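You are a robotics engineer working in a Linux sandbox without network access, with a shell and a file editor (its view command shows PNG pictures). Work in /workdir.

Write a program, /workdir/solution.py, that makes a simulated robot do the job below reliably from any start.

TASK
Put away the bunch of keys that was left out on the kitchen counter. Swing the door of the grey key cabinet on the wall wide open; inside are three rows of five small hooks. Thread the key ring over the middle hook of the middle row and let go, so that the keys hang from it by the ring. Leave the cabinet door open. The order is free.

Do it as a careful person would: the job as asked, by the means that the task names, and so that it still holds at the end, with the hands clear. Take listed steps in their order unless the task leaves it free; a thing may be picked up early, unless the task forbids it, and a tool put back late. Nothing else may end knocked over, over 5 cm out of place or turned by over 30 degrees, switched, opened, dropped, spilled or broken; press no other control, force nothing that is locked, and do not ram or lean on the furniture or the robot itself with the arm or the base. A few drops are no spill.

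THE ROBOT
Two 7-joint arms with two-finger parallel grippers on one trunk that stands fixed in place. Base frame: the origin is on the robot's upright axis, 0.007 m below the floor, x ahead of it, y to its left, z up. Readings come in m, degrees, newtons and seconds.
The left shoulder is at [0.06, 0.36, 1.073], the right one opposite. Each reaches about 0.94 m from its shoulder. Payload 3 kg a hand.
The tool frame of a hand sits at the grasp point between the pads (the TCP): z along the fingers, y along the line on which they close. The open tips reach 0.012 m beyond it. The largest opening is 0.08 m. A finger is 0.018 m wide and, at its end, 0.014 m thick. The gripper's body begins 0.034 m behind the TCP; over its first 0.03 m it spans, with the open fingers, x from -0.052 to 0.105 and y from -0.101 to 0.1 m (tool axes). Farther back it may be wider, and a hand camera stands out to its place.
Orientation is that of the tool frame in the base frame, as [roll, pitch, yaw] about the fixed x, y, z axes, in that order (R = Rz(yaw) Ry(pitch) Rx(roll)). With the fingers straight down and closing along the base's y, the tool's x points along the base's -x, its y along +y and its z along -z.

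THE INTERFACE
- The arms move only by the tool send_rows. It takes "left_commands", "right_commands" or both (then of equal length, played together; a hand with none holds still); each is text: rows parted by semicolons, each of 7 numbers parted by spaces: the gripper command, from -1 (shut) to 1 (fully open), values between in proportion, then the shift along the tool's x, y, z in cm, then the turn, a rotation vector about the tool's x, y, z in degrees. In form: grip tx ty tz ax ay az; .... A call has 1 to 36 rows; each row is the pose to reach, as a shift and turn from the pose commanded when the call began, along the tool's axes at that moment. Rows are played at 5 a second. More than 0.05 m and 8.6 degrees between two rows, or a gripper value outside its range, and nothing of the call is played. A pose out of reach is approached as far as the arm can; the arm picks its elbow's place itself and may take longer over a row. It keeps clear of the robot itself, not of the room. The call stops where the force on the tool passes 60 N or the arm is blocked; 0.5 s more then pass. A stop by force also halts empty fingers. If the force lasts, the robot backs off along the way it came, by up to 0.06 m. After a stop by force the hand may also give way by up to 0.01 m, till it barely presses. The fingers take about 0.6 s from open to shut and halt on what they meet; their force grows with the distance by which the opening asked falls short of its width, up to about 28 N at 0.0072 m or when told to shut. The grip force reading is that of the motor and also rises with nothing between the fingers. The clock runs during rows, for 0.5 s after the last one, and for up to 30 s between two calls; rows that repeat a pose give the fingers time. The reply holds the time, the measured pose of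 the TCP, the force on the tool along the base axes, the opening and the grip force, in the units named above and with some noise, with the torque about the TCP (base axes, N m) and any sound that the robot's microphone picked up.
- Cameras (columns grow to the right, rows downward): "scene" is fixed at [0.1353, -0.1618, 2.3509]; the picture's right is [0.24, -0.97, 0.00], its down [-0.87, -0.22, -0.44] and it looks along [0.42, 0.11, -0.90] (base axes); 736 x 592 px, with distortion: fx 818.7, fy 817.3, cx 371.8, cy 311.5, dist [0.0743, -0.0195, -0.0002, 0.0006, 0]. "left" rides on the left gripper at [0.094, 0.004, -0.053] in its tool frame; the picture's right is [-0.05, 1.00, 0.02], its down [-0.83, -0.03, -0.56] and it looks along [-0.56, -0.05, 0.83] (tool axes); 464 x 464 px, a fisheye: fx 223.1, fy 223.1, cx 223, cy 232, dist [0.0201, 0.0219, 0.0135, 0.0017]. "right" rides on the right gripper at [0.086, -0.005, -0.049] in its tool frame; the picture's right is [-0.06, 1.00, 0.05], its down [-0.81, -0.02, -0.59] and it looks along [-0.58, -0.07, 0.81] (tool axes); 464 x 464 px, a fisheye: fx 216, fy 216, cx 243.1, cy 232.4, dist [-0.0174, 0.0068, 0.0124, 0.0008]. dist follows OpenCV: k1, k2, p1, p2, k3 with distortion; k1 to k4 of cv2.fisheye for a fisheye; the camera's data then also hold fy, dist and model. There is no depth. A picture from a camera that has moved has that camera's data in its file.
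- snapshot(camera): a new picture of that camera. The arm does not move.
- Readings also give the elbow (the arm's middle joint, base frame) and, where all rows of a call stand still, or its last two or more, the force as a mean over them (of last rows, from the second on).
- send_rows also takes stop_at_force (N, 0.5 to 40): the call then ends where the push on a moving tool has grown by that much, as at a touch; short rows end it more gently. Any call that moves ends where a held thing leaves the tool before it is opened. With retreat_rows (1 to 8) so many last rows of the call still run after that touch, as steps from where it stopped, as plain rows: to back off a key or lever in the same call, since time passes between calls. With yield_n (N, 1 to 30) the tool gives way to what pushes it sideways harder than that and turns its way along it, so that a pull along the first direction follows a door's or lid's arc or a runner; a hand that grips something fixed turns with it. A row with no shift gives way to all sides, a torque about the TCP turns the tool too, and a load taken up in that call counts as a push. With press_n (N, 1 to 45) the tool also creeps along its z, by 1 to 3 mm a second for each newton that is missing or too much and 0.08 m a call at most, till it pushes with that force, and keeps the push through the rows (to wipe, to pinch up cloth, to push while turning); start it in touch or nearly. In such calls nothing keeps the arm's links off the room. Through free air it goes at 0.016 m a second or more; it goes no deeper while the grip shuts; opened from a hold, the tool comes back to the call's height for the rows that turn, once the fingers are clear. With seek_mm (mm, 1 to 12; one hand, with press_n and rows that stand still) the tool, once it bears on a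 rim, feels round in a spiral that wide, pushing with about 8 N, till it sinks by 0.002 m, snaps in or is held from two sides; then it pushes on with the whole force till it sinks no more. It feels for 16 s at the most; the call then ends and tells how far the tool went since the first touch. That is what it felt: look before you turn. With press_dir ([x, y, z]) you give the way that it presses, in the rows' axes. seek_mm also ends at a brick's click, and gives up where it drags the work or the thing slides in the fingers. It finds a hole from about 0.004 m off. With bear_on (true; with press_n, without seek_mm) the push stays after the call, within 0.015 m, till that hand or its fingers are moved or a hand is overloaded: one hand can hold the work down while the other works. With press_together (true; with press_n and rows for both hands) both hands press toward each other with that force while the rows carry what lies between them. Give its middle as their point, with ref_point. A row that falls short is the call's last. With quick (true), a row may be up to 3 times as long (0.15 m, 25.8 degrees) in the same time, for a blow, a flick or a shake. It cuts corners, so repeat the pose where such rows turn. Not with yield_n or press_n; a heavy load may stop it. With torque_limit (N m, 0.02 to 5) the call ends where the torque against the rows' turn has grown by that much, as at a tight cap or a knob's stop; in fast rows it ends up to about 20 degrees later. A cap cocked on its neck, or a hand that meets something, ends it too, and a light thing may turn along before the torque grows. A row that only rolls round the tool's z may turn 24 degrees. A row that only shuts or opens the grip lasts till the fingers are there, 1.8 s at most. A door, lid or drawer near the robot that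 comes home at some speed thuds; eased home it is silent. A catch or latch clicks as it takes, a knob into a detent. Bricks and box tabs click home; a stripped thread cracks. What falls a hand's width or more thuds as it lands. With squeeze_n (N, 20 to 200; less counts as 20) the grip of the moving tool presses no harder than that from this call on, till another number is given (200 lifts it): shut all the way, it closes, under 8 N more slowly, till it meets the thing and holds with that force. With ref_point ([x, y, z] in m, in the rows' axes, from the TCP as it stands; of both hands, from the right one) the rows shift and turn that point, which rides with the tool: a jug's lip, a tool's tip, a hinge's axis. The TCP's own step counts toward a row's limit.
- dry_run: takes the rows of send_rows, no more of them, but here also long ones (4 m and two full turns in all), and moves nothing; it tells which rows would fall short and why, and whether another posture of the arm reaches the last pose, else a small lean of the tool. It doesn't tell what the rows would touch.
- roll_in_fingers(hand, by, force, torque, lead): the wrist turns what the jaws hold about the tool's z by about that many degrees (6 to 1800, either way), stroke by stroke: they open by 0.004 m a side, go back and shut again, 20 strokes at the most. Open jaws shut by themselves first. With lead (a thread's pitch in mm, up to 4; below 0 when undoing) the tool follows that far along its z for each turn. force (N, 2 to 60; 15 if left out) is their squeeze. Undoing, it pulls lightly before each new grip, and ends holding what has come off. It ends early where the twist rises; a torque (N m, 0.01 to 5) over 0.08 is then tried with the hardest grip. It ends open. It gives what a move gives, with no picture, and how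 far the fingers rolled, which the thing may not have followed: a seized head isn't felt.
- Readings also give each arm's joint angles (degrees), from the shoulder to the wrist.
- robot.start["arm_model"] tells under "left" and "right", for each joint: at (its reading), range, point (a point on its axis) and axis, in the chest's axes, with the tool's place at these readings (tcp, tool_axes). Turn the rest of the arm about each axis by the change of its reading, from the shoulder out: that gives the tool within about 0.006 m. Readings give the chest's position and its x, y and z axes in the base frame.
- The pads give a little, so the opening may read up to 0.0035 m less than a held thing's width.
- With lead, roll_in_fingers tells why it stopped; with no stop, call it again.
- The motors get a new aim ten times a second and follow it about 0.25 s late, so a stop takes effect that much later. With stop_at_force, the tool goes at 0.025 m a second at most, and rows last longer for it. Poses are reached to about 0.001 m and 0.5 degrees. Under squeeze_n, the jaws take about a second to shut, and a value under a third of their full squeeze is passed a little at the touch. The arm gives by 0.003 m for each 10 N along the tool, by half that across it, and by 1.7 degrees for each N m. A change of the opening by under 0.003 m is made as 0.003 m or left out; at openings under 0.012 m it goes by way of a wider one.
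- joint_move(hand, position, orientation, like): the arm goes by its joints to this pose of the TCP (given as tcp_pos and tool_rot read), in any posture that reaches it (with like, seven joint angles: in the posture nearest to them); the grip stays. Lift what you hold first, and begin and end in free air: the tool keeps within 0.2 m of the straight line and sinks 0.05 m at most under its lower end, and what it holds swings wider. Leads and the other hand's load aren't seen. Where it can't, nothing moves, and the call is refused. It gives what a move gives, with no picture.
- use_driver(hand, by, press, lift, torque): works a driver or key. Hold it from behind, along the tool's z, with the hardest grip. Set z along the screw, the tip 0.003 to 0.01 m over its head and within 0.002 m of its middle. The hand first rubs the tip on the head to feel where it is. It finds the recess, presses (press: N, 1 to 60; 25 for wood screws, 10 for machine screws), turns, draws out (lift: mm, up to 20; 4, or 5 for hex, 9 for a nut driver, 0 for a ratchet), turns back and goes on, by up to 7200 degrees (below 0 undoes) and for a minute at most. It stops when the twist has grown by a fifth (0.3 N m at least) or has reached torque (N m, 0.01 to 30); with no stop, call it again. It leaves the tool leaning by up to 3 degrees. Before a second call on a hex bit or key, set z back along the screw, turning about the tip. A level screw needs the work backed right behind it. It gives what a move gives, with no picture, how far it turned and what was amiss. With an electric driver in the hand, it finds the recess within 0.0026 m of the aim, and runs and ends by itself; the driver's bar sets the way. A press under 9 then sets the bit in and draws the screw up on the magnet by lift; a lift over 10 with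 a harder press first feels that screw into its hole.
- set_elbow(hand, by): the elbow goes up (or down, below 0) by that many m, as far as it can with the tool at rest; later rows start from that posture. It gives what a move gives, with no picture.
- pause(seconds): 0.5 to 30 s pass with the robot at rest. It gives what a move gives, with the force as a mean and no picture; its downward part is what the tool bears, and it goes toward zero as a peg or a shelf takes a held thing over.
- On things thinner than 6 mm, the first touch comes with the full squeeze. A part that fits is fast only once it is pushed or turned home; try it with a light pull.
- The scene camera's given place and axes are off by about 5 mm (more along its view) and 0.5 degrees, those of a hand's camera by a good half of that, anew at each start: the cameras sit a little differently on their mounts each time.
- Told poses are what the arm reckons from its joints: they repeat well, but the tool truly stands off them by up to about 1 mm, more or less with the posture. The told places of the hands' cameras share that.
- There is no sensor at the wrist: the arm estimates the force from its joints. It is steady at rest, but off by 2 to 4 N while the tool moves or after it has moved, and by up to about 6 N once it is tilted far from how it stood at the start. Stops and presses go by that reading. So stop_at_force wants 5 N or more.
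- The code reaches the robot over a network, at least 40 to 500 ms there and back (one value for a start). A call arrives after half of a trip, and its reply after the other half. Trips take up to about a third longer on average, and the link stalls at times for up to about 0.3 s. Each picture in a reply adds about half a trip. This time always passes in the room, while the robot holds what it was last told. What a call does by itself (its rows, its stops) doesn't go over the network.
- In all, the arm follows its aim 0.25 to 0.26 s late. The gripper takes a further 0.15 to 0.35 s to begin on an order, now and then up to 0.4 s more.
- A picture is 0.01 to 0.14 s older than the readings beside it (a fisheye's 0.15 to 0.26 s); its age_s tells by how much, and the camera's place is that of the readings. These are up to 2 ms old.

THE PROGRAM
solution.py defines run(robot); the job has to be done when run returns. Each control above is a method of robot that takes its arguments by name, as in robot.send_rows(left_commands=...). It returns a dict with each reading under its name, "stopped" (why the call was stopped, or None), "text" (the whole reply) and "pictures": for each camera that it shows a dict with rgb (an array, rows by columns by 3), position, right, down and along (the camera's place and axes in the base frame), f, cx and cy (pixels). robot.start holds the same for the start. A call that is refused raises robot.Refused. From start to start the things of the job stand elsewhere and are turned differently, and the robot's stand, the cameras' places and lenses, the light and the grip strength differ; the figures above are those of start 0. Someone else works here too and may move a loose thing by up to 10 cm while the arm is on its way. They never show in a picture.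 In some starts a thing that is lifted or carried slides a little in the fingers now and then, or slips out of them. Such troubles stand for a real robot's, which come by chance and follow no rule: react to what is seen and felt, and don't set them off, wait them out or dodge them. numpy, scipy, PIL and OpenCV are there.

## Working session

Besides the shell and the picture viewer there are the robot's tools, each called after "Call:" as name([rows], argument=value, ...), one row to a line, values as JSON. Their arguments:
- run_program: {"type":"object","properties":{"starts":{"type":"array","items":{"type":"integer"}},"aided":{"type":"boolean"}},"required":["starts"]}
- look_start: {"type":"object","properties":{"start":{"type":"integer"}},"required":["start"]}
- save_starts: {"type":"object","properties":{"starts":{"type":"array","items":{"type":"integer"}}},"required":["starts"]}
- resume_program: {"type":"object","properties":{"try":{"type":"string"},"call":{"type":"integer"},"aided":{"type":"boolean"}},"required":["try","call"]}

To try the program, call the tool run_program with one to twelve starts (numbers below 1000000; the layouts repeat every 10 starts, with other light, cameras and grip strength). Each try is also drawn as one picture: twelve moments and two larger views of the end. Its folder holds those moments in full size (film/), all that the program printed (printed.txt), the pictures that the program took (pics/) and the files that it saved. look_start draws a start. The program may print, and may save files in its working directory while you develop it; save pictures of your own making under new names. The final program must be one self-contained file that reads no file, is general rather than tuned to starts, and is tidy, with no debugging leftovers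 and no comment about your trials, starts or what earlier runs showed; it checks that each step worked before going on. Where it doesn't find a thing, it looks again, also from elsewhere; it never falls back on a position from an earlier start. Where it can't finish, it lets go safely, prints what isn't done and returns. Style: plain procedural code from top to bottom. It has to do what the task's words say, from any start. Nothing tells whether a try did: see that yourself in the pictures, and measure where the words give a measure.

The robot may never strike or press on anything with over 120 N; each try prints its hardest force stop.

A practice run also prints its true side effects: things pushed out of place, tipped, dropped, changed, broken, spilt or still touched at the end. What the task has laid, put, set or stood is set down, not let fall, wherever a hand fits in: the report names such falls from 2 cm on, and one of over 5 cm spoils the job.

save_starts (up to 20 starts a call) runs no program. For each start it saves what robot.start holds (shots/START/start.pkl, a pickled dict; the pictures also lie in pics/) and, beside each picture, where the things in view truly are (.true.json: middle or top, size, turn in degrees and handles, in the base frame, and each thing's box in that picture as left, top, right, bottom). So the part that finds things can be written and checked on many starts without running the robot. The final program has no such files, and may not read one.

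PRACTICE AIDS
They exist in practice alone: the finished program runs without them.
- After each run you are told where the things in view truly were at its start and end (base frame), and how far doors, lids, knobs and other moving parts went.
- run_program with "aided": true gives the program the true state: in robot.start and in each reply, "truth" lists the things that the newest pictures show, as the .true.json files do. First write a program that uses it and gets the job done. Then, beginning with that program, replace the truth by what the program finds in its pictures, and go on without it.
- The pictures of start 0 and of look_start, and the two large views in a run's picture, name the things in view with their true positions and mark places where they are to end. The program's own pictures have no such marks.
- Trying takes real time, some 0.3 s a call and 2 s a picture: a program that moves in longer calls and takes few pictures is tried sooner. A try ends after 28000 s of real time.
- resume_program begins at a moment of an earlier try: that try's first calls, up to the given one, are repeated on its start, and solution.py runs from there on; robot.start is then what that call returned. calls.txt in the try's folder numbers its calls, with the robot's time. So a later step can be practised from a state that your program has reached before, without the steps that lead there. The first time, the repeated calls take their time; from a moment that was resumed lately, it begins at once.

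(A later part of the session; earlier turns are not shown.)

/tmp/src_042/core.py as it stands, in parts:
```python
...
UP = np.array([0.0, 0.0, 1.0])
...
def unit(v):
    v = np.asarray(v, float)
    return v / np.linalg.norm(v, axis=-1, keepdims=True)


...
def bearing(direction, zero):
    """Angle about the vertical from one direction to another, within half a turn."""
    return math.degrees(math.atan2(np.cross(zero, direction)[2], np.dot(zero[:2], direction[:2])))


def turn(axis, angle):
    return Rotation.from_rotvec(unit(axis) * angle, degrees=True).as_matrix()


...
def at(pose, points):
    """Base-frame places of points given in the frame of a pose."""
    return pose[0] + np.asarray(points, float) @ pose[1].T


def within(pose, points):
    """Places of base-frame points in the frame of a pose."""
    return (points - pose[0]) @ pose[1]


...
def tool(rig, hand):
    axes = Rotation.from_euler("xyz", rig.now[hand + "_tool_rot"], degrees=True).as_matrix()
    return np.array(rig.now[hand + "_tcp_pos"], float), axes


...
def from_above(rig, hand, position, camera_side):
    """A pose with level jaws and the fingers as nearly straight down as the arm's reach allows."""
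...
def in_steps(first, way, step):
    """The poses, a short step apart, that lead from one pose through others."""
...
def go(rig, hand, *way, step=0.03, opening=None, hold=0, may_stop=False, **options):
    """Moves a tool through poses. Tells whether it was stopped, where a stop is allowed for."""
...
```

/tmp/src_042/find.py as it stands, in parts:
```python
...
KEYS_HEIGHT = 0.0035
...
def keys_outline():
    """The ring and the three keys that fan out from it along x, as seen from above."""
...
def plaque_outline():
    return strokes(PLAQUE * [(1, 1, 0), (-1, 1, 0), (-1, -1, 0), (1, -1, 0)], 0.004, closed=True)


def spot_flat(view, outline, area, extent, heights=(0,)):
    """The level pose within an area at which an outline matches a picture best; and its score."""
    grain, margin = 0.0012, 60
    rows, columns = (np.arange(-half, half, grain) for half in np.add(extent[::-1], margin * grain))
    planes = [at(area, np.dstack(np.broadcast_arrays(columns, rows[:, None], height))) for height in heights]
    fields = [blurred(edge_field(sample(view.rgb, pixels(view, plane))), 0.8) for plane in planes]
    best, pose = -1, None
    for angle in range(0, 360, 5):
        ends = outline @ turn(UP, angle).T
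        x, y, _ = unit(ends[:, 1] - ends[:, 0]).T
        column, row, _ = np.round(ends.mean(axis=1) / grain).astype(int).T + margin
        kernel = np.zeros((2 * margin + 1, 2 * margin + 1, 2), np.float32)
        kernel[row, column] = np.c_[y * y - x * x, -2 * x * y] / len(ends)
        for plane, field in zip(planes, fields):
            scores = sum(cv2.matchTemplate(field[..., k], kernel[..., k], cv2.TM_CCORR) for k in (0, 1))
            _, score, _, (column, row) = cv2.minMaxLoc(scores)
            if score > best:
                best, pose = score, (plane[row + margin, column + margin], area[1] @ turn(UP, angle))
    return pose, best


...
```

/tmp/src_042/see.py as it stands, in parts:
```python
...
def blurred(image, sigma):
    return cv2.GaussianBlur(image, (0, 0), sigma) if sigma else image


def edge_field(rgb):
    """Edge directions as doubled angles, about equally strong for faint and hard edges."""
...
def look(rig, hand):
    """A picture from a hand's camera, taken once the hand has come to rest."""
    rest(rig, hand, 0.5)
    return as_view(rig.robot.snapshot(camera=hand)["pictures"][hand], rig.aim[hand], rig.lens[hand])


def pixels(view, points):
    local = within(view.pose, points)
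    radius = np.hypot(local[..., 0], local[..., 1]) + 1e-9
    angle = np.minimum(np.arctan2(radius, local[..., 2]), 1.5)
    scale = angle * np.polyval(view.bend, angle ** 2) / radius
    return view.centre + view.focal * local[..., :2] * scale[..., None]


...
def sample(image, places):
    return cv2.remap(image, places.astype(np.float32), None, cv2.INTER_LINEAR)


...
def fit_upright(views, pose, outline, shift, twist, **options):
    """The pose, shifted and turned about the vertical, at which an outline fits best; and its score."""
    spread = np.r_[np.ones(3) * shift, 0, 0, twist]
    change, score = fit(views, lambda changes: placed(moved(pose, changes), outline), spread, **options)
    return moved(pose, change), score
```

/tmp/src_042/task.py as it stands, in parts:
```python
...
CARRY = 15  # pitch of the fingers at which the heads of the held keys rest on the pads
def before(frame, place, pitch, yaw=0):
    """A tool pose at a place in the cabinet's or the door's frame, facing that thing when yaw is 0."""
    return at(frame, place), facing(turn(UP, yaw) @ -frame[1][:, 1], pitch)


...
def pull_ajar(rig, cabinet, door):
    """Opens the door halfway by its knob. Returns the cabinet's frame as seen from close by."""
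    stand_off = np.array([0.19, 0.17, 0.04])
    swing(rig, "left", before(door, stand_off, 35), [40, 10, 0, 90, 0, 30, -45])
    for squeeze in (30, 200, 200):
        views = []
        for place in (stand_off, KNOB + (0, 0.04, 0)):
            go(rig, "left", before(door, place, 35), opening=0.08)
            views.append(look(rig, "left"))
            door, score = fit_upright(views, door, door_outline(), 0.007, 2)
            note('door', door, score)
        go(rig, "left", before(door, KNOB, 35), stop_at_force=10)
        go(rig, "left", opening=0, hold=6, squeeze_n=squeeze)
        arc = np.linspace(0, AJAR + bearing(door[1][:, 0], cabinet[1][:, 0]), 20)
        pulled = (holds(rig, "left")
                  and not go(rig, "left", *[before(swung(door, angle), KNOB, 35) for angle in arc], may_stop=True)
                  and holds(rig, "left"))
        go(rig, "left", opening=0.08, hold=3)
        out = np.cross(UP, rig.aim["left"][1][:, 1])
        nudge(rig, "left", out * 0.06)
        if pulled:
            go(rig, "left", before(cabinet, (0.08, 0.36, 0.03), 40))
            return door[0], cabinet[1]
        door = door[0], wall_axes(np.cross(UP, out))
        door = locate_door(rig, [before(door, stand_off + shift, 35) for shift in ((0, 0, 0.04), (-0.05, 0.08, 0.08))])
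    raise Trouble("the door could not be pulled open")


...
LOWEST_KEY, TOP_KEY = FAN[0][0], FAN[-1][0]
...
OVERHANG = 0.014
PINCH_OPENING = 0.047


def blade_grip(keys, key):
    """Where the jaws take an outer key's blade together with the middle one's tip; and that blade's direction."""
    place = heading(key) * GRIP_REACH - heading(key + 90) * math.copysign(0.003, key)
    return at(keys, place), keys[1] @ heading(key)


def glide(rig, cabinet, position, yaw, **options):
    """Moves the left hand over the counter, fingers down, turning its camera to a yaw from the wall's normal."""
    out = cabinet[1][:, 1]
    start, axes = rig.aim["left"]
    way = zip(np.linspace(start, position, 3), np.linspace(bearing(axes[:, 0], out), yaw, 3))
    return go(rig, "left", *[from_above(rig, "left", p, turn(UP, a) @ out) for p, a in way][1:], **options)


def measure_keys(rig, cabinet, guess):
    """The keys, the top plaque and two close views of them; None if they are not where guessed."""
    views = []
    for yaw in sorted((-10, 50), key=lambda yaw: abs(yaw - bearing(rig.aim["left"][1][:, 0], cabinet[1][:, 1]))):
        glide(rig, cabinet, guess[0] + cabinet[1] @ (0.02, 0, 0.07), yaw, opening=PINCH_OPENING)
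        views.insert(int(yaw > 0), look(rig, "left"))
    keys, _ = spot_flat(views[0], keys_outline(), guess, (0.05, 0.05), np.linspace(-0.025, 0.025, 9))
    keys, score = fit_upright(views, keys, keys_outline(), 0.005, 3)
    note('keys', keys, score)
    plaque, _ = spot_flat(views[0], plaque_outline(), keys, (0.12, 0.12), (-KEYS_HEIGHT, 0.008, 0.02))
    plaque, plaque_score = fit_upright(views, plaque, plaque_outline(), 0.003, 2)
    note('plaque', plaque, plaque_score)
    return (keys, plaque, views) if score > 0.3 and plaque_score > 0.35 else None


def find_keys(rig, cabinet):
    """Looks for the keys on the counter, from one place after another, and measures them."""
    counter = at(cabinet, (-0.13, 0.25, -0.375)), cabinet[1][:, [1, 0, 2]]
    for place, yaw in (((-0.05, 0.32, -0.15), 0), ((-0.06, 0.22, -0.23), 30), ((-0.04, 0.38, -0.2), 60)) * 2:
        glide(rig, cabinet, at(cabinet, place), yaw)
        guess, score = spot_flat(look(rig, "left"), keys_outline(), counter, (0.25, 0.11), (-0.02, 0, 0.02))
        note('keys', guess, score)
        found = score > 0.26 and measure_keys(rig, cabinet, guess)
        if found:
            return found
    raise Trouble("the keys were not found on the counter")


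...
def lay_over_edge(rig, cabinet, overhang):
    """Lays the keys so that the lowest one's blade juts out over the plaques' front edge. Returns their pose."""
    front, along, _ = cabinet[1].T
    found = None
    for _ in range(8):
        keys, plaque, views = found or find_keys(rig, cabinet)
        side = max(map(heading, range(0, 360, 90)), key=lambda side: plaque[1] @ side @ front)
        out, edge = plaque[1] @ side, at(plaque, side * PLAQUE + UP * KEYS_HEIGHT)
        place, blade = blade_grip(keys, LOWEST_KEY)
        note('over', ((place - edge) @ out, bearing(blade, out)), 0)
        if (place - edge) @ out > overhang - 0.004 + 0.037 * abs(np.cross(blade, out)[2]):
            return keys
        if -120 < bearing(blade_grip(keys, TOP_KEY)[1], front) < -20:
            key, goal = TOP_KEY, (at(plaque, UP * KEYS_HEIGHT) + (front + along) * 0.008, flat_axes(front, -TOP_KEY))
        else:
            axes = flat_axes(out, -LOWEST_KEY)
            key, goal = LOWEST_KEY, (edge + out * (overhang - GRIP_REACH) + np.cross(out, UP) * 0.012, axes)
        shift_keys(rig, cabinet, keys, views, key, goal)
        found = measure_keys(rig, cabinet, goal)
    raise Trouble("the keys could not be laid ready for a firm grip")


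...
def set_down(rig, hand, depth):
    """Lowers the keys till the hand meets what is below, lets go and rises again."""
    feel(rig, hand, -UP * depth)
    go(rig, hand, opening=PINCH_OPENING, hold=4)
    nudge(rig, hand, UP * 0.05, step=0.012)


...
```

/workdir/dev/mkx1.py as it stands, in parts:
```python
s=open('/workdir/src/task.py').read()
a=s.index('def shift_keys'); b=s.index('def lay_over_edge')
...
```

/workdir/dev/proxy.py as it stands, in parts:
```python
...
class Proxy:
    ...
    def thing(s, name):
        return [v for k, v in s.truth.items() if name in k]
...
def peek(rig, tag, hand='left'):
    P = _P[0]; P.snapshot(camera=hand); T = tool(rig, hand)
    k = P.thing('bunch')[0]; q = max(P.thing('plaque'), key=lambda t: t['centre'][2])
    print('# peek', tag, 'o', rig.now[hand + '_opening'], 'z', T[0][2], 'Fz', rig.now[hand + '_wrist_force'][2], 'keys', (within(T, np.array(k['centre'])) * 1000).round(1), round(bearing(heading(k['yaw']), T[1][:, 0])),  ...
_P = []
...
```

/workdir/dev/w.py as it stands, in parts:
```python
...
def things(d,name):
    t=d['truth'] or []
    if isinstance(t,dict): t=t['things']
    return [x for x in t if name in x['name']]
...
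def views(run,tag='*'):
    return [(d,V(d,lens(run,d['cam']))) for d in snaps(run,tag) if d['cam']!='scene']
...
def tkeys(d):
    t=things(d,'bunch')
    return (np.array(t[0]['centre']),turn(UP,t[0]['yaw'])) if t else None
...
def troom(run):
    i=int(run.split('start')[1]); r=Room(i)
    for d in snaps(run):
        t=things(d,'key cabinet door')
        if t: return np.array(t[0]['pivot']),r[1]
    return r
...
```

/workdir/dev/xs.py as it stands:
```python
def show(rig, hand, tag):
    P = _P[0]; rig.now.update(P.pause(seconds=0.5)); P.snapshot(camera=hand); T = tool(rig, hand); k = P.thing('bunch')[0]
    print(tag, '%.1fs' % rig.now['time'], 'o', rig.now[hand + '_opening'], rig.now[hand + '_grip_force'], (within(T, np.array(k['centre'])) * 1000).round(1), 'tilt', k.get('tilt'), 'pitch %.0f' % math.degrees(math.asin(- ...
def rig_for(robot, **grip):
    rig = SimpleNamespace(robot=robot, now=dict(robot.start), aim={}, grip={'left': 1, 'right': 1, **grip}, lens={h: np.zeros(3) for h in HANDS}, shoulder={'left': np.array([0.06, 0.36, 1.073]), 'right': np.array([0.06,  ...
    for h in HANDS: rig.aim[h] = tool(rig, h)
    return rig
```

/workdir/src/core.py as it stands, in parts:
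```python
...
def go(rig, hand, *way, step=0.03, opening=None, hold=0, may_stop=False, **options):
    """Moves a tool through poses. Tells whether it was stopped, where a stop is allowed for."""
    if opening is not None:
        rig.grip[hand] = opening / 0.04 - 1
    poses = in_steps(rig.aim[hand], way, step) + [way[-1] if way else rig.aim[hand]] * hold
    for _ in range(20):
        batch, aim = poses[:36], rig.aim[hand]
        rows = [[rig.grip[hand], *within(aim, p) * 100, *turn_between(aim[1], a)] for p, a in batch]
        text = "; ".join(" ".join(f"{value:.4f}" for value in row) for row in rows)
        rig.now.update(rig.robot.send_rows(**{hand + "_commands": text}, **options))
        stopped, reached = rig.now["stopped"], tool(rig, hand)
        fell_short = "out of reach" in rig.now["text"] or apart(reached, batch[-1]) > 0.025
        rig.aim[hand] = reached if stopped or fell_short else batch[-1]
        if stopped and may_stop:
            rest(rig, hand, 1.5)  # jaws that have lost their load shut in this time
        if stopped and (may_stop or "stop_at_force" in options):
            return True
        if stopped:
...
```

Call:
run_program(starts=[59], aided=true)

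```text
start 59: the program ran to its end; ended at 246 s after 144 calls; force stops 0; side effects: none; picture: runs/044_start59/film.png
truly, at the start (base frame, m): key cabinet door middle [0.706, -0.168, 1.307], turned to 20.4 degrees (shut 0.0, open 105.0); bunch of keys middle [0.818, 0.085, 0.945], turned 118.0 degrees; middle third key hook top [0.768, -0.248, 1.316], turned -139.0 degrees
truly, at the end (base frame, m): key cabinet door middle [0.766, 0.021, 1.307], turned to 102.8 degrees (shut 0.0, open 105.0); bunch of keys middle [0.769, -0.25, 1.285], turned 125.0 degrees; middle third key hook top [0.768, -0.248, 1.316], turned -139.0 degrees
truly, parts that move: key cabinet door turns from 0 (shut) to 105 (open) degrees: 20.4 at the start, 20.4 to 102.8 on the way, 102.8 at the end; microwave door turns from 0 (shut) to 100 (open) degrees: 0 at the start, 0 to 0 on the way, 0 at the end; microwave time dial turns from 0 (shut) to 330 (open) degrees: -0 at the start, -0 to -0 on the way, -0 at the end; coffee machine switch turns from -7 (shut) to 7 (open) degrees: -7 at the start, -7 to -7 on the way, -7 at the end; microwave turntable turns from 0 (shut) to 90 (open) degrees: 0 at the start, 0 to 0 on the way, 0 at the end; microwave start button slides from 0 (shut) to 2 (open) mm: -0 at the start, -0 to -0 on the way, -0 at the end; microwave stop button slides from 0 (shut) to 2 (open) mm: -0 at the start, -0 to -0 on the way, -0 at the end; right counter cupboard door turns from 0 (shut) to 94 (open) degrees: 0 at the start, 0 to 0 on the way, 0 at the end
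cpu 30
```

```bash
cd /workdir && R=$(ls -d runs/*_start59 | tail -1); echo $R; grep "^#\| snap " $R/log.txt | cut -c1-120 | grep -v snap
```

```text
runs/044_start59
# lens 1.03 [-3.1,2.0,3.7]
# lens 1.12 [1.3,-1.7,-5.8]
# door 1.10 [-1.5,-1.2,0.6][-1.8,1.4,0.6]
# keys 0.42 [-6.0,3.9,7.6] 3
# keys 0.61 [0.5,0.1,-1.7] 1
# plaque 0.86 [0.0,-0.6,-1.2] 0
# over 0.00 -0.0413 -115.53
# keys 0.60 [0.4,0.2,-1.3] 1
# pinch 0.00 o 0.0350 dz 9.6
# keys 0.65 [-0.4,-0.5,-0.9] 0
# plaque 0.77 [-0.0,0.3,-0.9] -0
# over 0.00 -0.0034 -45.65
# keys 0.58 [-0.2,-0.3,-1.0] 0
# pinch 0.00 o 0.0357 dz 9.2
# keys 0.65 [-0.3,0.0,-1.1] -0
# plaque 0.07 [28.8,-79.7,20.8] 15
# keys 0.39 [-5.2,3.2,7.6] 2
# keys 0.64 [0.0,-0.2,-1.5] 0
# plaque 0.72 [0.2,-0.1,-1.4] 0
# over 0.00 0.0111 -2.34
# keys 0.49 [-0.2,0.1,-1.0] 0
# pinch 0.00 o 0.0353 dz 1.1
# keys 0.67 [-0.4,-0.7,-0.9] 0
# plaque 0.73 [-0.5,-0.3,-1.0] -0
# over 0.00 0.0140 0.57
# keys 0.65 [0.1,-0.5,-1.2] 0
# keys 0.47 [0.1,-0.4,-1.2] 0
# grip 0.00 o 0.0353 dz 2.2
# held 0.47 [-22.7,2.4,4.7][178.   4. -31.] o 0.0353 err [1.3,-0.5,0.6]
# door 1.13 [-0.4,0.1,0.5][-0.1,0.6,0.5]
# door 0.75 [-0.1,-0.4,0.4][-0.1,0.9,0.4]
# angle 0.55 102.0000 0.24
# cabinet 0.69 [0.3,-0.3,-0.5]
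# held 0.58 [-21.0,1.9,2.8][-178.    1.  -29.] o 0.0350 err [-1.0,0.1,0.5]
# hang 0.76 
# hang 0.65 
```

```bash
cd /workdir && python - <<'EOF'
import re
s=open('src/find.py').read()
s=s.replace('''def spot_flat(view, outline, area, extent, heights=(0,)):
    """The level pose within an area at which an outline matches a picture best; and its score."""''','''def spot_flat(views, outline, area, extent, heights):
    """The level pose within an area at which an outline matches the pictures best; and its score."""''')
s=s.replace('''    fields = [blurred(edge_field(sample(view.rgb, pixels(view, plane))), 0.8) for plane in planes]
''','''    fields = [blurred(np.mean([edge_field(sample(view.rgb, pixels(view, plane))) for view in views], axis=0), 0.8)
              for plane in planes]
''')
open('src/find.py','w').write(s)
s=open('src/task.py').read()
s=s.replace("spot_flat(views[0], keys_outline()","spot_flat(views, keys_outline()").replace("spot_flat(views[0], plaque_outline()","spot_flat(views, plaque_outline()").replace('spot_flat(look(rig, "left"), keys','spot_flat([look(rig, "left")], keys')
open('src/task.py','w').write(s)
EOF
cat > dev/e12.py <<'EOF'
exec(open('/workdir/dev/w.py').read())
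from multiprocessing import Pool
cv2.setNumThreads(1)
def job(run):
    VV=views(run,'measure_keys'); out=[]
    rng=np.random.default_rng(1)
    for (d0,v0),(d1,v1) in zip(VV[::2],VV[1::2]):
        tk=tkeys(d1); q=things(d1,'plaque')
        if tk is None or not q: continue
        q=max(q,key=lambda t:t['centre'][2]); R=troom(run)
        vs=sorted([v0,v1],key=lambda v:bearing(v.hand[1][:,0],R[1][:,1]))
        guess=(tk[0]+rng.uniform(-.015,.015,3),R[1][:,[1,0,2]]); row=[]
        for use,hs in ((vs[:1],9),(vs,9),(vs,17)):
            t=time.process_time()
            k,s0=spot_flat(use,keys_outline(),guess,(0.05,0.05),np.linspace(-0.025,0.025,hs))
            k,s=fit_upright(vs,k,keys_outline(),0.005,3)
            p,s1=spot_flat(use,plaque_outline(),k,(0.12,0.12),(-KEYS_HEIGHT,0.008,0.02))
            p,ps=fit_upright(vs,p,plaque_outline(),0.003,2)
            row.append([s0,s,np.linalg.norm(k[0]-tk[0])*1000,s1,ps,np.linalg.norm(p[0]-q['centre']-UP*.004)*1000,time.process_time()-t])
        out.append(row)
    return out
runs=[r.split('/')[-1] for r in sorted(glob.glob('/workdir/runs/04[0124]_*'))]
with Pool(4) as P: res=P.map(job,runs)
A=np.array([r for o in res for r in o]); print(A.shape)
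np.set_printoptions(precision=2)
for j in range(3): print('min',A[:,j].min(0),'med',np.median(A[:,j],0),'max',A[:,j].max(0),'bad',(A[:,j,2]>3).sum(),(A[:,j,5]>3).sum())
EOF
nproc; OMP_NUM_THREADS=1 python dev/e12.py
```

```text
2
(55, 3, 7)
min [0.35 0.53 0.16 0.44 0.07 0.63 3.01] med [0.42 0.62 1.38 0.65 0.72 1.49 3.14] max [ 0.48  0.71  2.79  0.84  0.97 87.23  3.22] bad 0 9
min [0.31 0.53 0.24 0.43 0.48 0.65 3.09] med [0.37 0.62 1.39 0.6  0.72 1.44 3.23] max [0.44 0.71 2.79 0.79 0.97 3.96 3.31] bad 0 7
min [0.32 0.53 0.25 0.43 0.48 0.66 4.49] med [0.39 0.62 1.38 0.6  0.72 1.45 4.74] max [0.44 0.71 2.86 0.79 0.97 4.08 4.87] bad 0 7
```

```bash
cd /workdir && python - <<'EOF'
s=open('src/task.py').read()
s=s.replace('''    views = []
    for yaw in sorted((-10, 50), key=lambda yaw: abs(yaw - bearing(rig.aim["left"][1][:, 0], cabinet[1][:, 1]))):
        glide(rig, cabinet, guess[0] + cabinet[1] @ (0.02, 0, 0.07), yaw, opening=PINCH_OPENING)
        views.insert(int(yaw > 0), look(rig, "left"))
''','''    lookout = at(cabinet, np.maximum(within(cabinet, guess[0]) + (0.02, 0, 0.07), FREE_CORNER))
    views = []
    for yaw in sorted((-10, 50), key=lambda yaw: abs(yaw - bearing(rig.aim["left"][1][:, 0], cabinet[1][:, 1]))):
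        glide(rig, cabinet, lookout, yaw, opening=PINCH_OPENING)
        views.append(look(rig, "left"))
''')
s=s.replace('''PINCH_OPENING = 0.047
''','''PINCH_OPENING = 0.047
FREE_CORNER = (-0.09, 0.13, -0.3)  # beyond this place a hand may meet the microwave, the wall or the plaques
''')
s=s.replace('''        if (place - edge) @ out > overhang - 0.004 + 0.037 * abs(np.cross(blade, out)[2]):
''','''        on_top = place[2] > edge[2] - 0.008
        if on_top and (place - edge) @ out > overhang - 0.004 + 0.037 * abs(np.cross(blade, out)[2]):
''')
s=s.replace("keys, (0.12, 0.12), (-KEYS","keys, (0.15, 0.15), (-KEYS")
open('src/task.py','w').write(s)
EOF
cat > dev/x3.py <<'EOF'

_turn_ring_up = turn_ring_up
_done = []
MODE = "place"
def turn_ring_up(rig, cabinet, hand, keys, held):
    if _done:
        ok = _turn_ring_up(rig, cabinet, hand, keys, held)
        if ok: raise SystemExit_()
        return ok
    _done.append(1)
    rng = np.random.default_rng(int(rig.robot.start['pictures']['left']['f'] * 10 + rig.robot.start['pictures']['left']['cx'] * 1000))
    place, blade = blade_grip(keys, LOWEST_KEY)
    spot = within(cabinet, place - blade * 0.035)
    yaws = (15, 0) if hand == "left" else (83, 83)
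    way = [from_above(rig, hand, at(cabinet, spot + UP * 0.02), blade),
           before(cabinet, spot + UP * 0.04, 60, yaws[0]), before(cabinet, spot + UP * 0.13, CARRY, yaws[1])]
    go(rig, hand, way[0], step=0.01, may_stop=True)
    if MODE == "drop":
        st = in_steps(way[0], way[1:], 0.03); k = rng.integers(2, len(st) - 2)
        go(rig, hand, *st[:k], may_stop=True)
        print('drop at', within(cabinet, rig.aim[hand][0]) - spot, 'pitch', round(math.degrees(math.asin(-rig.aim[hand][1][2, 2]))))
        go(rig, hand, opening=0.06, hold=6)
    else:
        d = np.array([rng.uniform(-0.12, -0.08) - spot[0], rng.uniform(0.09, 0.12) * (1 if spot[1] < 0.22 or rng.random() < .5 else -1), 0]); a = rng.uniform(-60, 30)
        side = turn(UP, a) @ blade
        go(rig, hand, from_above(rig, hand, at(cabinet, spot + d + UP * 0.02), side))
        set_down(rig, hand, 0.04); print('placed', d, a)
    peek(rig, 'after', hand)
    print('call', _P[0].k)
    return False
class SystemExit_(Exception): pass
_run0 = run
def run(robot):
    try: _run0(robot)
    except SystemExit_: print('RECOVERED')
EOF
dev/mk dev/x3.py
```

```text
989 solution.py
```

Call:
run_program(starts=[62,65,61,66], aided=true)

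```text
start 62: the program ran to its end; ended at 441 s after 217 calls; force stops 0; side effects: none; picture: runs/045_start62/film.png
truly, at the start (base frame, m): key cabinet door middle [0.714, -0.059, 1.301], turned to 14.3 degrees (shut 0.0, open 105.0); bunch of keys middle [0.737, 0.274, 0.938], turned -38.0 degrees
truly, at the end (base frame, m): key cabinet door middle [0.687, 0.029, 1.301], turned to 50.3 degrees (shut 0.0, open 105.0); bunch of keys middle [0.712, 0.274, 0.938], turned -108.0 degrees; middle third key hook top [0.775, -0.119, 1.31], turned -133.0 degrees; microwave door middle [0.821, 0.38, 1.062], turned to 0.0 degrees (shut 0.0, open 100.0); blank pine plaque middle [0.736, 0.271, 0.931], turned -52.0 degrees; blank pine plaque middle [0.734, 0.272, 0.923], turned -54.0 degrees; blank pine plaque middle [0.733, 0.272, 0.915], turned 126.0 degrees; microwave time dial middle [0.982, 0.194, 1.068], turned to -0.0 degrees (shut 0.0, open 330.0); microwave stop button middle [0.972, 0.216, 0.96], slid to -0.0 (shut 0.0, open 0.002); teaspoon middle [0.521, 0.556, 0.918], turned 80.0 degrees; coffee machine switch middle [0.688, 0.64, 0.929], turned to -7.0 degrees (shut -7.0, open 7.0); microwave turntable middle [0.952, 0.506, 0.959], turned to 0.0 degrees (shut 0.0, open 90.0)
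truly, parts that move: key cabinet door turns from 0 (shut) to 105 (open) degrees: 14.3 at the start, 14.3 to 50.3 on the way, 50.3 at the end; microwave door turns from 0 (shut) to 100 (open) degrees: 0 at the start, 0 to 0 on the way, 0 at the end; microwave time dial turns from 0 (shut) to 330 (open) degrees: -0 at the start, -0 to -0 on the way, -0 at the end; microwave stop button slides from 0 (shut) to 2 (open) mm: -0 at the start, -0 to -0 on the way, -0 at the end; coffee machine switch turns from -7 (shut) to 7 (open) degrees: -7 at the start, -7 to -7 on the way, -7 at the end; microwave start button slides from 0 (shut) to 2 (open) mm: -0 at the start, -0 to -0 on the way, -0 at the end; microwave turntable turns from 0 (shut) to 90 (open) degrees: 0 at the start, 0 to 0 on the way, 0 at the end; right counter cupboard door turns from 0 (shut) to 94 (open) degrees: 0 at the start, 0 to 0 on the way, 0 at the end
placed [-0.0054  0.098   0.    ] -58.76001126529593
call 64
Stopping: the keys could not be picked up.
Not done: the cabinet door is not seen wide open.
Not done: the keys do not hang on the middle hook.
cpu 48

start 65: the program ran to its end; ended at 502 s after 268 calls; force stops 0; side effects: none; picture: runs/045_start65/film.png
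truly, at the start (base frame, m): key cabinet door middle [0.683, -0.109, 1.306], turned to 15.3 degrees (shut 0.0, open 105.0); bunch of keys middle [0.724, 0.248, 0.944], turned -34.0 degrees; middle third key hook top [0.739, -0.177, 1.315], turned -139.0 degrees
truly, at the end (base frame, m): key cabinet door middle [0.665, -0.021, 1.306], turned to 50.2 degrees (shut 0.0, open 105.0); bunch of keys middle [0.786, 0.171, 0.92], turned -154.0 degrees; middle third key hook top [0.739, -0.177, 1.315], turned -139.0 degrees; blank pine plaque middle [0.729, 0.265, 0.936], turned -49.0 degrees; blank pine plaque middle [0.727, 0.255, 0.928], turned -49.0 degrees; blank pine plaque middle [0.725, 0.248, 0.92], turned 131.0 degrees; microwave door middle [0.833, 0.316, 1.068], turned to 0.0 degrees (shut 0.0, open 100.0); microwave stop button middle [0.967, 0.138, 0.966], slid to -0.0 (shut 0.0, open 0.002); microwave time dial middle [0.975, 0.116, 1.073], turned to -0.0 degrees (shut 0.0, open 330.0); teaspoon middle [0.555, 0.521, 0.924], turned 149.0 degrees; microwave start button middle [0.996, 0.105, 0.966], slid to -0.0 (shut 0.0, open 0.002); microwave turntable middle [0.974, 0.429, 0.965], turned to 0.0 degrees (shut 0.0, open 90.0); coffee machine switch middle [0.724, 0.588, 0.935], turned to -7.0 degrees (shut -7.0, open 7.0); coffee jug middle [0.727, 0.668, 1.022], turned -138.0 degrees
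truly, parts that move: key cabinet door turns from 0 (shut) to 105 (open) degrees: 15.3 at the start, 15.3 to 50.2 on the way, 50.2 at the end; microwave door turns from 0 (shut) to 100 (open) degrees: 0 at the start, 0 to 0 on the way, 0 at the end; microwave time dial turns from 0 (shut) to 330 (open) degrees: -0 at the start, -0 to -0 on the way, -0 at the end; microwave stop button slides from 0 (shut) to 2 (open) mm: -0 at the start, -0 to -0 on the way, -0 at the end; microwave start button slides from 0 (shut) to 2 (open) mm: -0 at the start, -0 to -0 on the way, -0 at the end; coffee machine switch turns from -7 (shut) to 7 (open) degrees: -7 at the start, -7 to -7 on the way, -7 at the end; microwave turntable turns from 0 (shut) to 90 (open) degrees: 0 at the start, 0 to 0 on the way, 0 at the end; right counter cupboard door turns from 0 (shut) to 94 (open) degrees: 0 at the start, 0 to 0 on the way, 0 at the end
placed [ 0.0184 -0.1197  0.    ] -0.060465424266411105
call 63
Stopping: the keys could not be laid ready for a firm grip.
Not done: the cabinet door is not seen wide open.
Not done: the keys do not hang on the middle hook.
cpu 84

start 61: the program ran to its end; ended at 245 s after 125 calls; force stops 0; side effects: house keys is still touched; picture: runs/045_start61/film.png
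truly, at the start (base frame, m): key cabinet door middle [0.707, -0.155, 1.297], turned to 0.0 degrees (shut 0.0, open 105.0); bunch of keys middle [0.669, 0.251, 0.935], turned 150.0 degrees
truly, at the end (base frame, m): key cabinet door middle [0.659, -0.036, 1.297], turned to 50.5 degrees (shut 0.0, open 105.0); bunch of keys middle [0.658, 0.238, 1.088], turned -159.0 degrees; middle third key hook top [0.742, -0.189, 1.306], turned -136.0 degrees; blank pine plaque middle [0.667, 0.251, 0.927], turned -42.0 degrees; blank pine plaque middle [0.665, 0.253, 0.919], turned -43.0 degrees; blank pine plaque middle [0.665, 0.253, 0.911], turned 137.0 degrees; microwave door middle [0.808, 0.309, 1.058], turned to 0.0 degrees (shut 0.0, open 100.0); microwave time dial middle [0.961, 0.116, 1.064], turned to -0.0 degrees (shut 0.0, open 330.0); microwave stop button middle [0.952, 0.138, 0.957], slid to -0.0 (shut 0.0, open 0.002); microwave turntable middle [0.942, 0.429, 0.956], turned to 0.0 degrees (shut 0.0, open 90.0); microwave start button middle [0.982, 0.107, 0.957], slid to -0.0 (shut 0.0, open 0.002); teaspoon middle [0.424, 0.539, 0.915], turned 76.0 degrees; coffee jug middle [0.683, 0.654, 1.013], turned -135.0 degrees
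truly, parts that move: key cabinet door turns from 0 (shut) to 105 (open) degrees: 0 at the start, 0 to 50.6 on the way, 50.5 at the end; microwave door turns from 0 (shut) to 100 (open) degrees: 0 at the start, 0 to 0 on the way, 0 at the end; microwave time dial turns from 0 (shut) to 330 (open) degrees: -0 at the start, -0 to -0 on the way, -0 at the end; microwave stop button slides from 0 (shut) to 2 (open) mm: -0 at the start, -0 to -0 on the way, -0 at the end; microwave turntable turns from 0 (shut) to 90 (open) degrees: 0 at the start, 0 to 0 on the way, 0 at the end; coffee machine switch turns from -7 (shut) to 7 (open) degrees: -7 at the start, -7 to -7 on the way, -7 at the end; microwave start button slides from 0 (shut) to 2 (open) mm: -0 at the start, -0 to -0 on the way, -0 at the end; right counter cupboard door turns from 0 (shut) to 94 (open) degrees: 0 at the start, 0 to 0 on the way, 0 at the end
placed [-0.0181  0.0931  0.    ] 5.089698883330115
call 81
RECOVERED
cpu 30

start 66: the program ran to its end; ended at 601 s after 345 calls; force stops 0; side effects: none; picture: runs/045_start66/film.png
truly, at the start (base frame, m): key cabinet door middle [0.662, -0.12, 1.291], turned to 16.6 degrees (shut 0.0, open 105.0); bunch of keys middle [0.696, 0.243, 0.928], turned 130.0 degrees; middle third key hook top [0.72, -0.19, 1.299], turned -138.0 degrees
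truly, at the end (base frame, m): key cabinet door middle [0.645, -0.036, 1.291], turned to 49.7 degrees (shut 0.0, open 105.0); bunch of keys middle [0.587, 0.32, 0.904], turned -137.0 degrees; middle third key hook top [0.72, -0.19, 1.299], turned -138.0 degrees; blank pine plaque middle [0.702, 0.244, 0.921], turned -47.0 degrees; blank pine plaque middle [0.7, 0.242, 0.913], turned -45.0 degrees; blank pine plaque middle [0.7, 0.242, 0.905], turned 134.0 degrees; microwave door middle [0.809, 0.304, 1.052], turned to 0.0 degrees (shut 0.0, open 100.0); microwave stop button middle [0.945, 0.126, 0.95], slid to -0.0 (shut 0.0, open 0.002); microwave time dial middle [0.953, 0.104, 1.057], turned to -0.0 degrees (shut 0.0, open 330.0); teaspoon middle [0.52, 0.481, 0.908], turned 121.0 degrees; microwave turntable middle [0.95, 0.417, 0.949], turned to 0.0 degrees (shut 0.0, open 90.0); coffee machine switch middle [0.699, 0.574, 0.919], turned to -7.0 degrees (shut -7.0, open 7.0); coffee jug middle [0.701, 0.654, 1.006], turned -138.0 degrees
truly, parts that move: key cabinet door turns from 0 (shut) to 105 (open) degrees: 16.6 at the start, 16.6 to 49.7 on the way, 49.7 at the end; microwave door turns from 0 (shut) to 100 (open) degrees: 0 at the start, 0 to 0 on the way, 0 at the end; microwave time dial turns from 0 (shut) to 330 (open) degrees: -0 at the start, -0 to -0 on the way, -0 at the end; microwave stop button slides from 0 (shut) to 2 (open) mm: -0 at the start, -0 to -0 on the way, -0 at the end; microwave start button slides from 0 (shut) to 2 (open) mm: -0 at the start, -0 to -0 on the way, -0 at the end; coffee machine switch turns from -7 (shut) to 7 (open) degrees: -7 at the start, -7 to -7 on the way, -7 at the end; microwave turntable turns from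 0 (shut) to 90 (open) degrees: 0 at the start, 0 to 0 on the way, 0 at the end; right counter cupboard door turns from 0 (shut) to 94 (open) degrees: 0 at the start, 0 to 0 on the way, 0 at the end
placed [0.     0.1058 0.    ] -15.305537866968322
call 98
Stopping: the keys could not be laid ready for a firm grip.
Not done: the cabinet door is not seen wide open.
Not done: the keys do not hang on the middle hook.
cpu 111
```

```bash
cd /workdir && python dev/sm.py 045
```

```text
61 ov-44/-107 P35.0/9.1 ov-19/-66 P35.6/9.2 ov13/-1 G35.4/2.5 STOP@77:feel STOP@78:feel ov-43/7 P35.6/9.8 ov15/2 G35.4/2.7 held0.61[0.2,-0.0,1.2] | l0.90 d0.44 k0.34 p0.41 
62 ov-41/77 P35.8/9.7 ov14/2 G35.5/2.6 LOST@57:turn_ring_up STOP@60:feel STOP@61:feel ov-3/3 P35.8/9.4 ov15/1 G35.8/2.1 LOST@105:turn_ring_up ov-6/2 P35.8/9.5 ov18/1 G35.5/2.6 LOST@150:turn_ring_up ov-17/-12 P35.8/8.8 LOST@175:shift_keys ov-1/-19 P35.8/9.2 ov18/1 G35.5/2.4 LOST@212:turn_ring_up | l0.98 d0.63 k0.39 p0.71 
65 ov-36/75 P35.7/10.0 ov15/1 G35.7/2.4 STOP@59:feel STOP@60:feel ov2/0 P35.7/9.9 LOST@85:shift_keys ov1/-9 P35.7/10.7 LOST@112:shift_keys ov-4/-28 STOP@131:glide ov-1/-27 P0.0/25.3 ov3/-27 P0.0/17.6 ov3/-27 P0.0/17.5 ov4/-27 P35.7/10.7 LOST@234:shift_keys ov-3/-45 P0.0/25.5 | l1.01 d0.60 k0.11 p0.22 
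66 ov-48/-124 P34.8/9.6 ov-17/-65 P35.5/9.7 LOST@56:shift_keys ov16/-10 P35.4/1.3 ov13/0 G35.4/2.1 STOP@94:feel STOP@95:feel ov-24/-17 ov12/-18 P35.5/10.3 LOST@139:shift_keys ov11/-21 P35.5/9.9 LOST@184:shift_keys ov10/-26 P35.5/9.5 LOST@211:shift_keys ov12/-21 P35.5/10.5 LOST@238:shift_keys ov10/-26 P35.5/10.4 LOST@265:shift_keys ov3/-35 P35.5/9.8 LOST@310:shift_keys ov18/-27 P35.5/10.3 LOST@337:shift_keys | l0.97 d0.54 k0.02 p0.14 
```

```bash
cd /workdir && grep -E "take_keys|turn_ring_up|# grip" runs/045_start62/log.txt | grep -v " snap " | sed -E 's/ send_rows//; s/fetch_keys\///; s/ q \[[^]]*\]//; s/, /,/g' | cut -c1-230 | sed -n '3,9p;15,22p'; echo; grep -E "take_keys|turn_ring_up|# grip" runs/042_start42/log.txt | grep -v " snap " | sed -E 's/ send_rows//; s/fetch_keys\///; s/ q \[[^]]*\]//; s/, /,/g' | cut -c1-230; cat dev/xs.py; cat dev/x2.py
```

```text
53 take_keys left t 112.7 p [0.6848,0.2474,0.9603] F [-0.4,-1.5,0.2] o 0.0467 0.1  
54 take_keys/feel left t 116.1 p [0.6856,0.2474,0.942] F [-0.9,-1.1,-0.4] o 0.0467 0.0  
55 take_keys left t 119.4 p [0.6853,0.2475,0.9412] F [0.2,-1.5,-1.4] o 0.0355 25.6  
# grip 0.00 o 0.0355 dz 2.6
56 take_keys left t 120.9 p [0.6851,0.2474,0.9466] F [1.4,0.2,-2.5] o 0.0355 25.6  
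57 turn_ring_up left t 122.6 p [0.7128,0.2682,0.9591] F [-0.7,-0.8,-1.0] o 0.0317 0.1 stopped in row 4 (left hand): the held thing left the tool; the commanded pose is now the measured one 
59 turn_ring_up left t 127.8 p [0.6461,0.3397,0.9589] F [0.5,-0.7,-2.0] o 0.0 0.0  
98 take_keys left t 205.9 p [0.6847,0.2463,0.9666] F [1.2,0.3,-0.4] o 0.0467 0.0  
101 take_keys left t 210.0 p [0.6859,0.2472,0.9592] F [0.0,0.0,-0.6] o 0.0467 0.0  
102 take_keys/feel left t 213.4 p [0.6859,0.2474,0.9404] F [1.0,-0.4,0.2] o 0.0467 0.1  
103 take_keys left t 216.8 p [0.6859,0.2473,0.9405] F [1.1,-0.5,0.2] o 0.0358 25.6  
# grip 0.00 o 0.0358 dz 2.1
104 take_keys left t 218.1 p [0.6858,0.2472,0.9448] F [1.6,-1.3,-2.5] o 0.0358 26.2  
105 turn_ring_up/turn_ring_up left t 219.8 p [0.7133,0.2692,0.9581] F [-0.7,-0.9,-0.7] o 0.0278 0.1 stopped in row 4 (left hand): the held thing left the tool; the commanded pose is now the measured one 
139 take_keys left t 289.2 p [0.7172,0.2705,1.0078] F [-0.9,-0.3,-1.3] o 0.0467 0.0  

47 take_keys left t 87.0 p [0.7195,0.2717,1.0091] F [0.2,-1.7,-0.5] o 0.0466 0.0  
50 take_keys left t 89.8 p [0.686,0.2464,0.9663] F [0.0,0.5,-0.7] o 0.0466 0.1  
53 take_keys left t 92.7 p [0.6868,0.2463,0.9617] F [0.2,-1.7,-0.8] o 0.0466 0.1  
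54 take_keys/feel left t 95.7 p [0.687,0.2462,0.9423] F [1.4,0.4,0.0] o 0.0466 0.1  
55 take_keys left t 98.4 p [0.687,0.2463,0.9424] F [1.3,-0.1,-0.3] o 0.0357 29.7  
# grip 0.00 o 0.0357 dz 2.9
56 take_keys left t 99.4 p [0.6868,0.2465,0.9464] F [1.0,-0.8,-1.9] o 0.0357 29.6  
57 turn_ring_up left t 100.9 p [0.7149,0.2677,0.9596] F [-0.8,-1.8,-1.0] o 0.0357 30.0  
58 turn_ring_up left t 105.1 p [0.715,0.2675,1.0694] F [-0.9,1.6,-1.9] o 0.0357 29.7  


def show(rig, hand, tag):
    P = _P[0]; rig.now.update(P.pause(seconds=0.5)); P.snapshot(camera=hand); T = tool(rig, hand); k = P.thing('bunch')[0]
    print(tag, '%.1fs' % rig.now['time'], 'o', rig.now[hand + '_opening'], rig.now[hand + '_grip_force'], (within(T, np.array(k['centre'])) * 1000).round(1), 'tilt', k.get('tilt'), 'pitch %.0f' % math.degrees(math.asin(-T[1][2, 2])), '' if any('bunch' in s for s in P.seen) else 'UNSEEN')
def rig_for(robot, **grip):
    rig = SimpleNamespace(robot=robot, now=dict(robot.start), aim={}, grip={'left': 1, 'right': 1, **grip}, lens={h: np.zeros(3) for h in HANDS}, shoulder={'left': np.array([0.06, 0.36, 1.073]), 'right': np.array([0.06, -0.36, 1.073])})
    for h in HANDS: rig.aim[h] = tool(rig, h)
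    return rig
def run(robot):
    h = 'right'; rig = rig_for(robot, right=-1); P = _P[0]
    cab = np.array(PIV), wall_axes(np.array(U))
    k = np.array([-0.10, 0.24, -0.363])
    def say(tag): print(tag, rig.now['time'], np.round(rig.now[h + '_joint angles']), within(cab, np.array(rig.now[h + '_elbow'])).round(2))
    p, R = rig.aim[h]; blade = unit(R[:, 0] * (1, 1, 0))
    q, A = from_above(rig, h, p + blade * 0.028 + UP * 0.008, blade)
    go(rig, h, (p + UP * 0.004, R), (q, A), step=0.006)
    for dz in (0, -2, -3.5, -5):
        go(rig, h, (q + UP * (dz / 1000 - 0.008), A), step=0.002, hold=2)
        show(rig, h, 'dz %.1f true %.1f F %s' % (dz, (tool(rig, h)[0][2] - p[2]) * 1000, rig.now[h + '_wrist_force']))
    go(rig, h, (q, A), step=0.004); show(rig, h, 'free')
    go(rig, h, before(cab, k + (0.03, 0, 0.04), 60, 83), before(cab, k + (0.02, 0, 0.13), 15, 83), may_stop=True); say('up')
    show(rig, h, '')
    go(rig, h, before(cab, (0.0, 0.28, -0.08), 15, 83), before(cab, (0.3, 0.36, 0.05), 15, 90), may_stop=True); say('out')
    show(rig, h, '')
    for i in range(2):
        go(rig, h, before(cab, (0.52, 0.2, 0.12), 15, 45), before(cab, (0.65, 0.06, 0.12), 15, 0), may_stop=True); say('park')
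        show(rig, h, '')
        go(rig, h, before(cab, (0.4, 0.15, 0.08), 15, 0), before(cab, (0.2, 0.22, 0.03), 15, 0), may_stop=True); say('look')
        show(rig, h, '')
PIV = [0.841, -0.075, 1.307]
U = [-0.7175527628639905, -0.6965041511048257, 0.0]
```

```bash
cd /workdir && cat > dev/x2.py <<'EOF'
def run(robot):
    h = 'left'; rig = rig_for(robot, left=-1); P = _P[0]
    p, R = rig.aim[h]; blade = unit(R[:, 0] * (1, 1, 0))
    show(rig, h, 'start')
    for dz in (2, 5, 8, 11, 14, 17, 20, 25):
        s = go(rig, h, (p + UP * dz / 1000, R), step=0.003, may_stop=True)
        show(rig, h, 'dz %.1f %s' % (dz, s))
        if s: break
EOF
dev/mk dev/xs.py dev/x2.py
```

```text
971 solution.py
```

Call:
resume_program(try="runs/045_start62", call=55, aided=true)

```text
start 62: the program ran to its end; ended at 141 s after 18 calls; force stops 0; side effects: the hand isn't clear of house keys; picture: runs/046_start62/film.png
truly, at the start (base frame, m): key cabinet door middle [0.714, -0.059, 1.301], turned to 14.3 degrees (shut 0.0, open 105.0); bunch of keys middle [0.737, 0.274, 0.938], turned -38.0 degrees
truly, at the end (base frame, m): key cabinet door middle [0.687, 0.029, 1.301], turned to 50.3 degrees (shut 0.0, open 105.0); bunch of keys middle [0.703, 0.265, 0.938], turned -111.0 degrees; middle third key hook top [0.775, -0.119, 1.31], turned -133.0 degrees; blank pine plaque middle [0.732, 0.272, 0.931], turned -54.0 degrees; blank pine plaque middle [0.733, 0.272, 0.923], turned -54.0 degrees; blank pine plaque middle [0.732, 0.272, 0.915], turned 126.0 degrees; microwave door middle [0.821, 0.38, 1.062], turned to 0.0 degrees (shut 0.0, open 100.0); microwave stop button middle [0.972, 0.216, 0.96], slid to -0.0 (shut 0.0, open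 0.002); microwave time dial middle [0.982, 0.194, 1.068], turned to -0.0 degrees (shut 0.0, open 330.0); teaspoon middle [0.521, 0.556, 0.918], turned 80.0 degrees; microwave turntable middle [0.952, 0.506, 0.959], turned to 0.0 degrees (shut 0.0, open 90.0); coffee machine switch middle [0.688, 0.64, 0.929], turned to -7.0 degrees (shut -7.0, open 7.0); right counter cupboard door middle [0.748, 0.217, 0.516], turned to 0.0 degrees (shut 0.0, open 94.0)
truly, parts that move: key cabinet door turns from 0 (shut) to 105 (open) degrees: 14.3 at the start, 14.3 to 50.3 on the way, 50.3 at the end; microwave door turns from 0 (shut) to 100 (open) degrees: 0 at the start, 0 to 0 on the way, 0 at the end; microwave time dial turns from 0 (shut) to 330 (open) degrees: -0 at the start, -0 to -0 on the way, -0 at the end; microwave stop button slides from 0 (shut) to 2 (open) mm: -0 at the start, -0 to -0 on the way, -0 at the end; coffee machine switch turns from -7 (shut) to 7 (open) degrees: -7 at the start, -7 to -7 on the way, -7 at the end; microwave start button slides from 0 (shut) to 2 (open) mm: -0 at the start, -0 to -0 on the way, -0 at the end; microwave turntable turns from 0 (shut) to 90 (open) degrees: 0 at the start, 0 to 0 on the way, 0 at the end; right counter cupboard door turns from 0 (shut) to 94 (open) degrees: 0 at the start, 0 to 0 on the way, 0 at the end
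start 121.0s o 0.0355 25.6 [-25.4   2.3   3.1] tilt 0 pitch 90 
dz 2.0 False 124.3s o 0.0355 25.9 [-25.7   2.2   3.2] tilt 0 pitch 90 
dz 5.0 False 127.8s o 0.0355 26.0 [-25.8   1.9   2.2] tilt 0 pitch 90 
dz 8.0 False 131.2s o 0.0355 25.4 [-25.    2.6   2.2] tilt 0 pitch 90 
dz 11.0 False 134.7s o 0.0118 0.0 [-25.    3.   14.7] tilt 0 pitch 90 
dz 14.0 True 140.2s o 0.0 0.1 [-25.    3.   14.7] tilt 0 pitch 90 
cpu 0
```

```bash
cd /workdir && cat >> dev/xs.py <<'EOF'
def quick(rig, hand, tag=''):
    P = _P[0]; P.snapshot(camera=hand); rig.now.update(P.last); T = tool(rig, hand); k = P.thing('bunch')[0]
    print(tag, '%.1fs' % rig.now['time'], 'o', rig.now[hand + '_opening'], (within(T, np.array(k['centre'])) * 1000).round(1), k.get('tilt'))
EOF
cat > dev/x2.py <<'EOF'
def run(robot):
    h = 'left'; rig = rig_for(robot, left=-1); P = _P[0]
    p, R = rig.aim[h]; blade = unit(R[:, 0] * (1, 1, 0))
    s = go(rig, h, (p + UP * 0.03, R), step=0.04, may_stop=True); print(s)
    for i in range(8): quick(rig, h)
EOF
dev/mk dev/xs.py dev/x2.py
```

```text
971 solution.py
```

Call:
resume_program(try="runs/045_start62", call=55, aided=true)

```text
start 62: the program ran to its end; ended at 126 s after 9 calls; force stops 0; side effects: house keys is still touched; picture: runs/047_start62/film.png
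truly, at the start (base frame, m): key cabinet door middle [0.714, -0.059, 1.301], turned to 14.3 degrees (shut 0.0, open 105.0); bunch of keys middle [0.737, 0.274, 0.938], turned -38.0 degrees
truly, at the end (base frame, m): key cabinet door middle [0.687, 0.029, 1.301], turned to 50.3 degrees (shut 0.0, open 105.0); bunch of keys middle [0.703, 0.265, 0.969], turned -111.0 degrees; middle third key hook top [0.775, -0.119, 1.31], turned -133.0 degrees; blank pine plaque middle [0.732, 0.272, 0.931], turned -54.0 degrees; blank pine plaque middle [0.733, 0.272, 0.923], turned -54.0 degrees; blank pine plaque middle [0.732, 0.272, 0.915], turned 126.0 degrees; microwave door middle [0.821, 0.38, 1.062], turned to 0.0 degrees (shut 0.0, open 100.0); microwave stop button middle [0.972, 0.216, 0.96], slid to -0.0 (shut 0.0, open 0.002); microwave time dial middle [0.982, 0.194, 1.068], turned to -0.0 degrees (shut 0.0, open 330.0); teaspoon middle [0.521, 0.556, 0.918], turned 80.0 degrees; microwave turntable middle [0.952, 0.506, 0.959], turned to 0.0 degrees (shut 0.0, open 90.0); coffee machine switch middle [0.688, 0.64, 0.929], turned to -7.0 degrees (shut -7.0, open 7.0)
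truly, parts that move: key cabinet door turns from 0 (shut) to 105 (open) degrees: 14.3 at the start, 14.3 to 50.3 on the way, 50.3 at the end; microwave door turns from 0 (shut) to 100 (open) degrees: 0 at the start, 0 to 0 on the way, 0 at the end; microwave stop button slides from 0 (shut) to 2 (open) mm: -0 at the start, -0 to -0 on the way, -0 at the end; microwave time dial turns from 0 (shut) to 330 (open) degrees: -0 at the start, -0 to -0 on the way, -0 at the end; microwave turntable turns from 0 (shut) to 90 (open) degrees: 0 at the start, 0 to 0 on the way, 0 at the end; coffee machine switch turns from -7 (shut) to 7 (open) degrees: -7 at the start, -7 to -7 on the way, -7 at the end; right counter cupboard door turns from 0 (shut) to 94 (open) degrees: 0 at the start, 0 to 0 on the way, 0 at the end
False
 120.8s o 0.0355 [-25.    2.8   2.9] 0
 120.8s o 0.0355 [-25.    2.8   2.9] 0
 120.8s o 0.0355 [-25.    2.8   2.9] 0
 120.8s o 0.0355 [-25.    2.8   2.9] 0
 120.8s o 0.0355 [-25.    2.8   2.9] 0
 120.8s o 0.0355 [-25.    2.8   2.9] 0
 120.8s o 0.0355 [-25.    2.8   2.9] 0
 120.8s o 0.0355 [-25.    2.8   2.9] 0
cpu 0
```

```bash
cd /workdir && cat > dev/x2.py <<'EOF'
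def run(robot):
    import time
    h = 'left'; rig = rig_for(robot, left=-1); P = _P[0]
    p, R = rig.aim[h]; blade = unit(R[:, 0] * (1, 1, 0))
    s = go(rig, h, (p + UP * 0.03, R), step=0.04, may_stop=True); print(s)
    for i in range(14):
        time.sleep(0.05)
        quick(rig, h)
EOF
dev/mk dev/xs.py dev/x2.py
```

```text
974 solution.py
```

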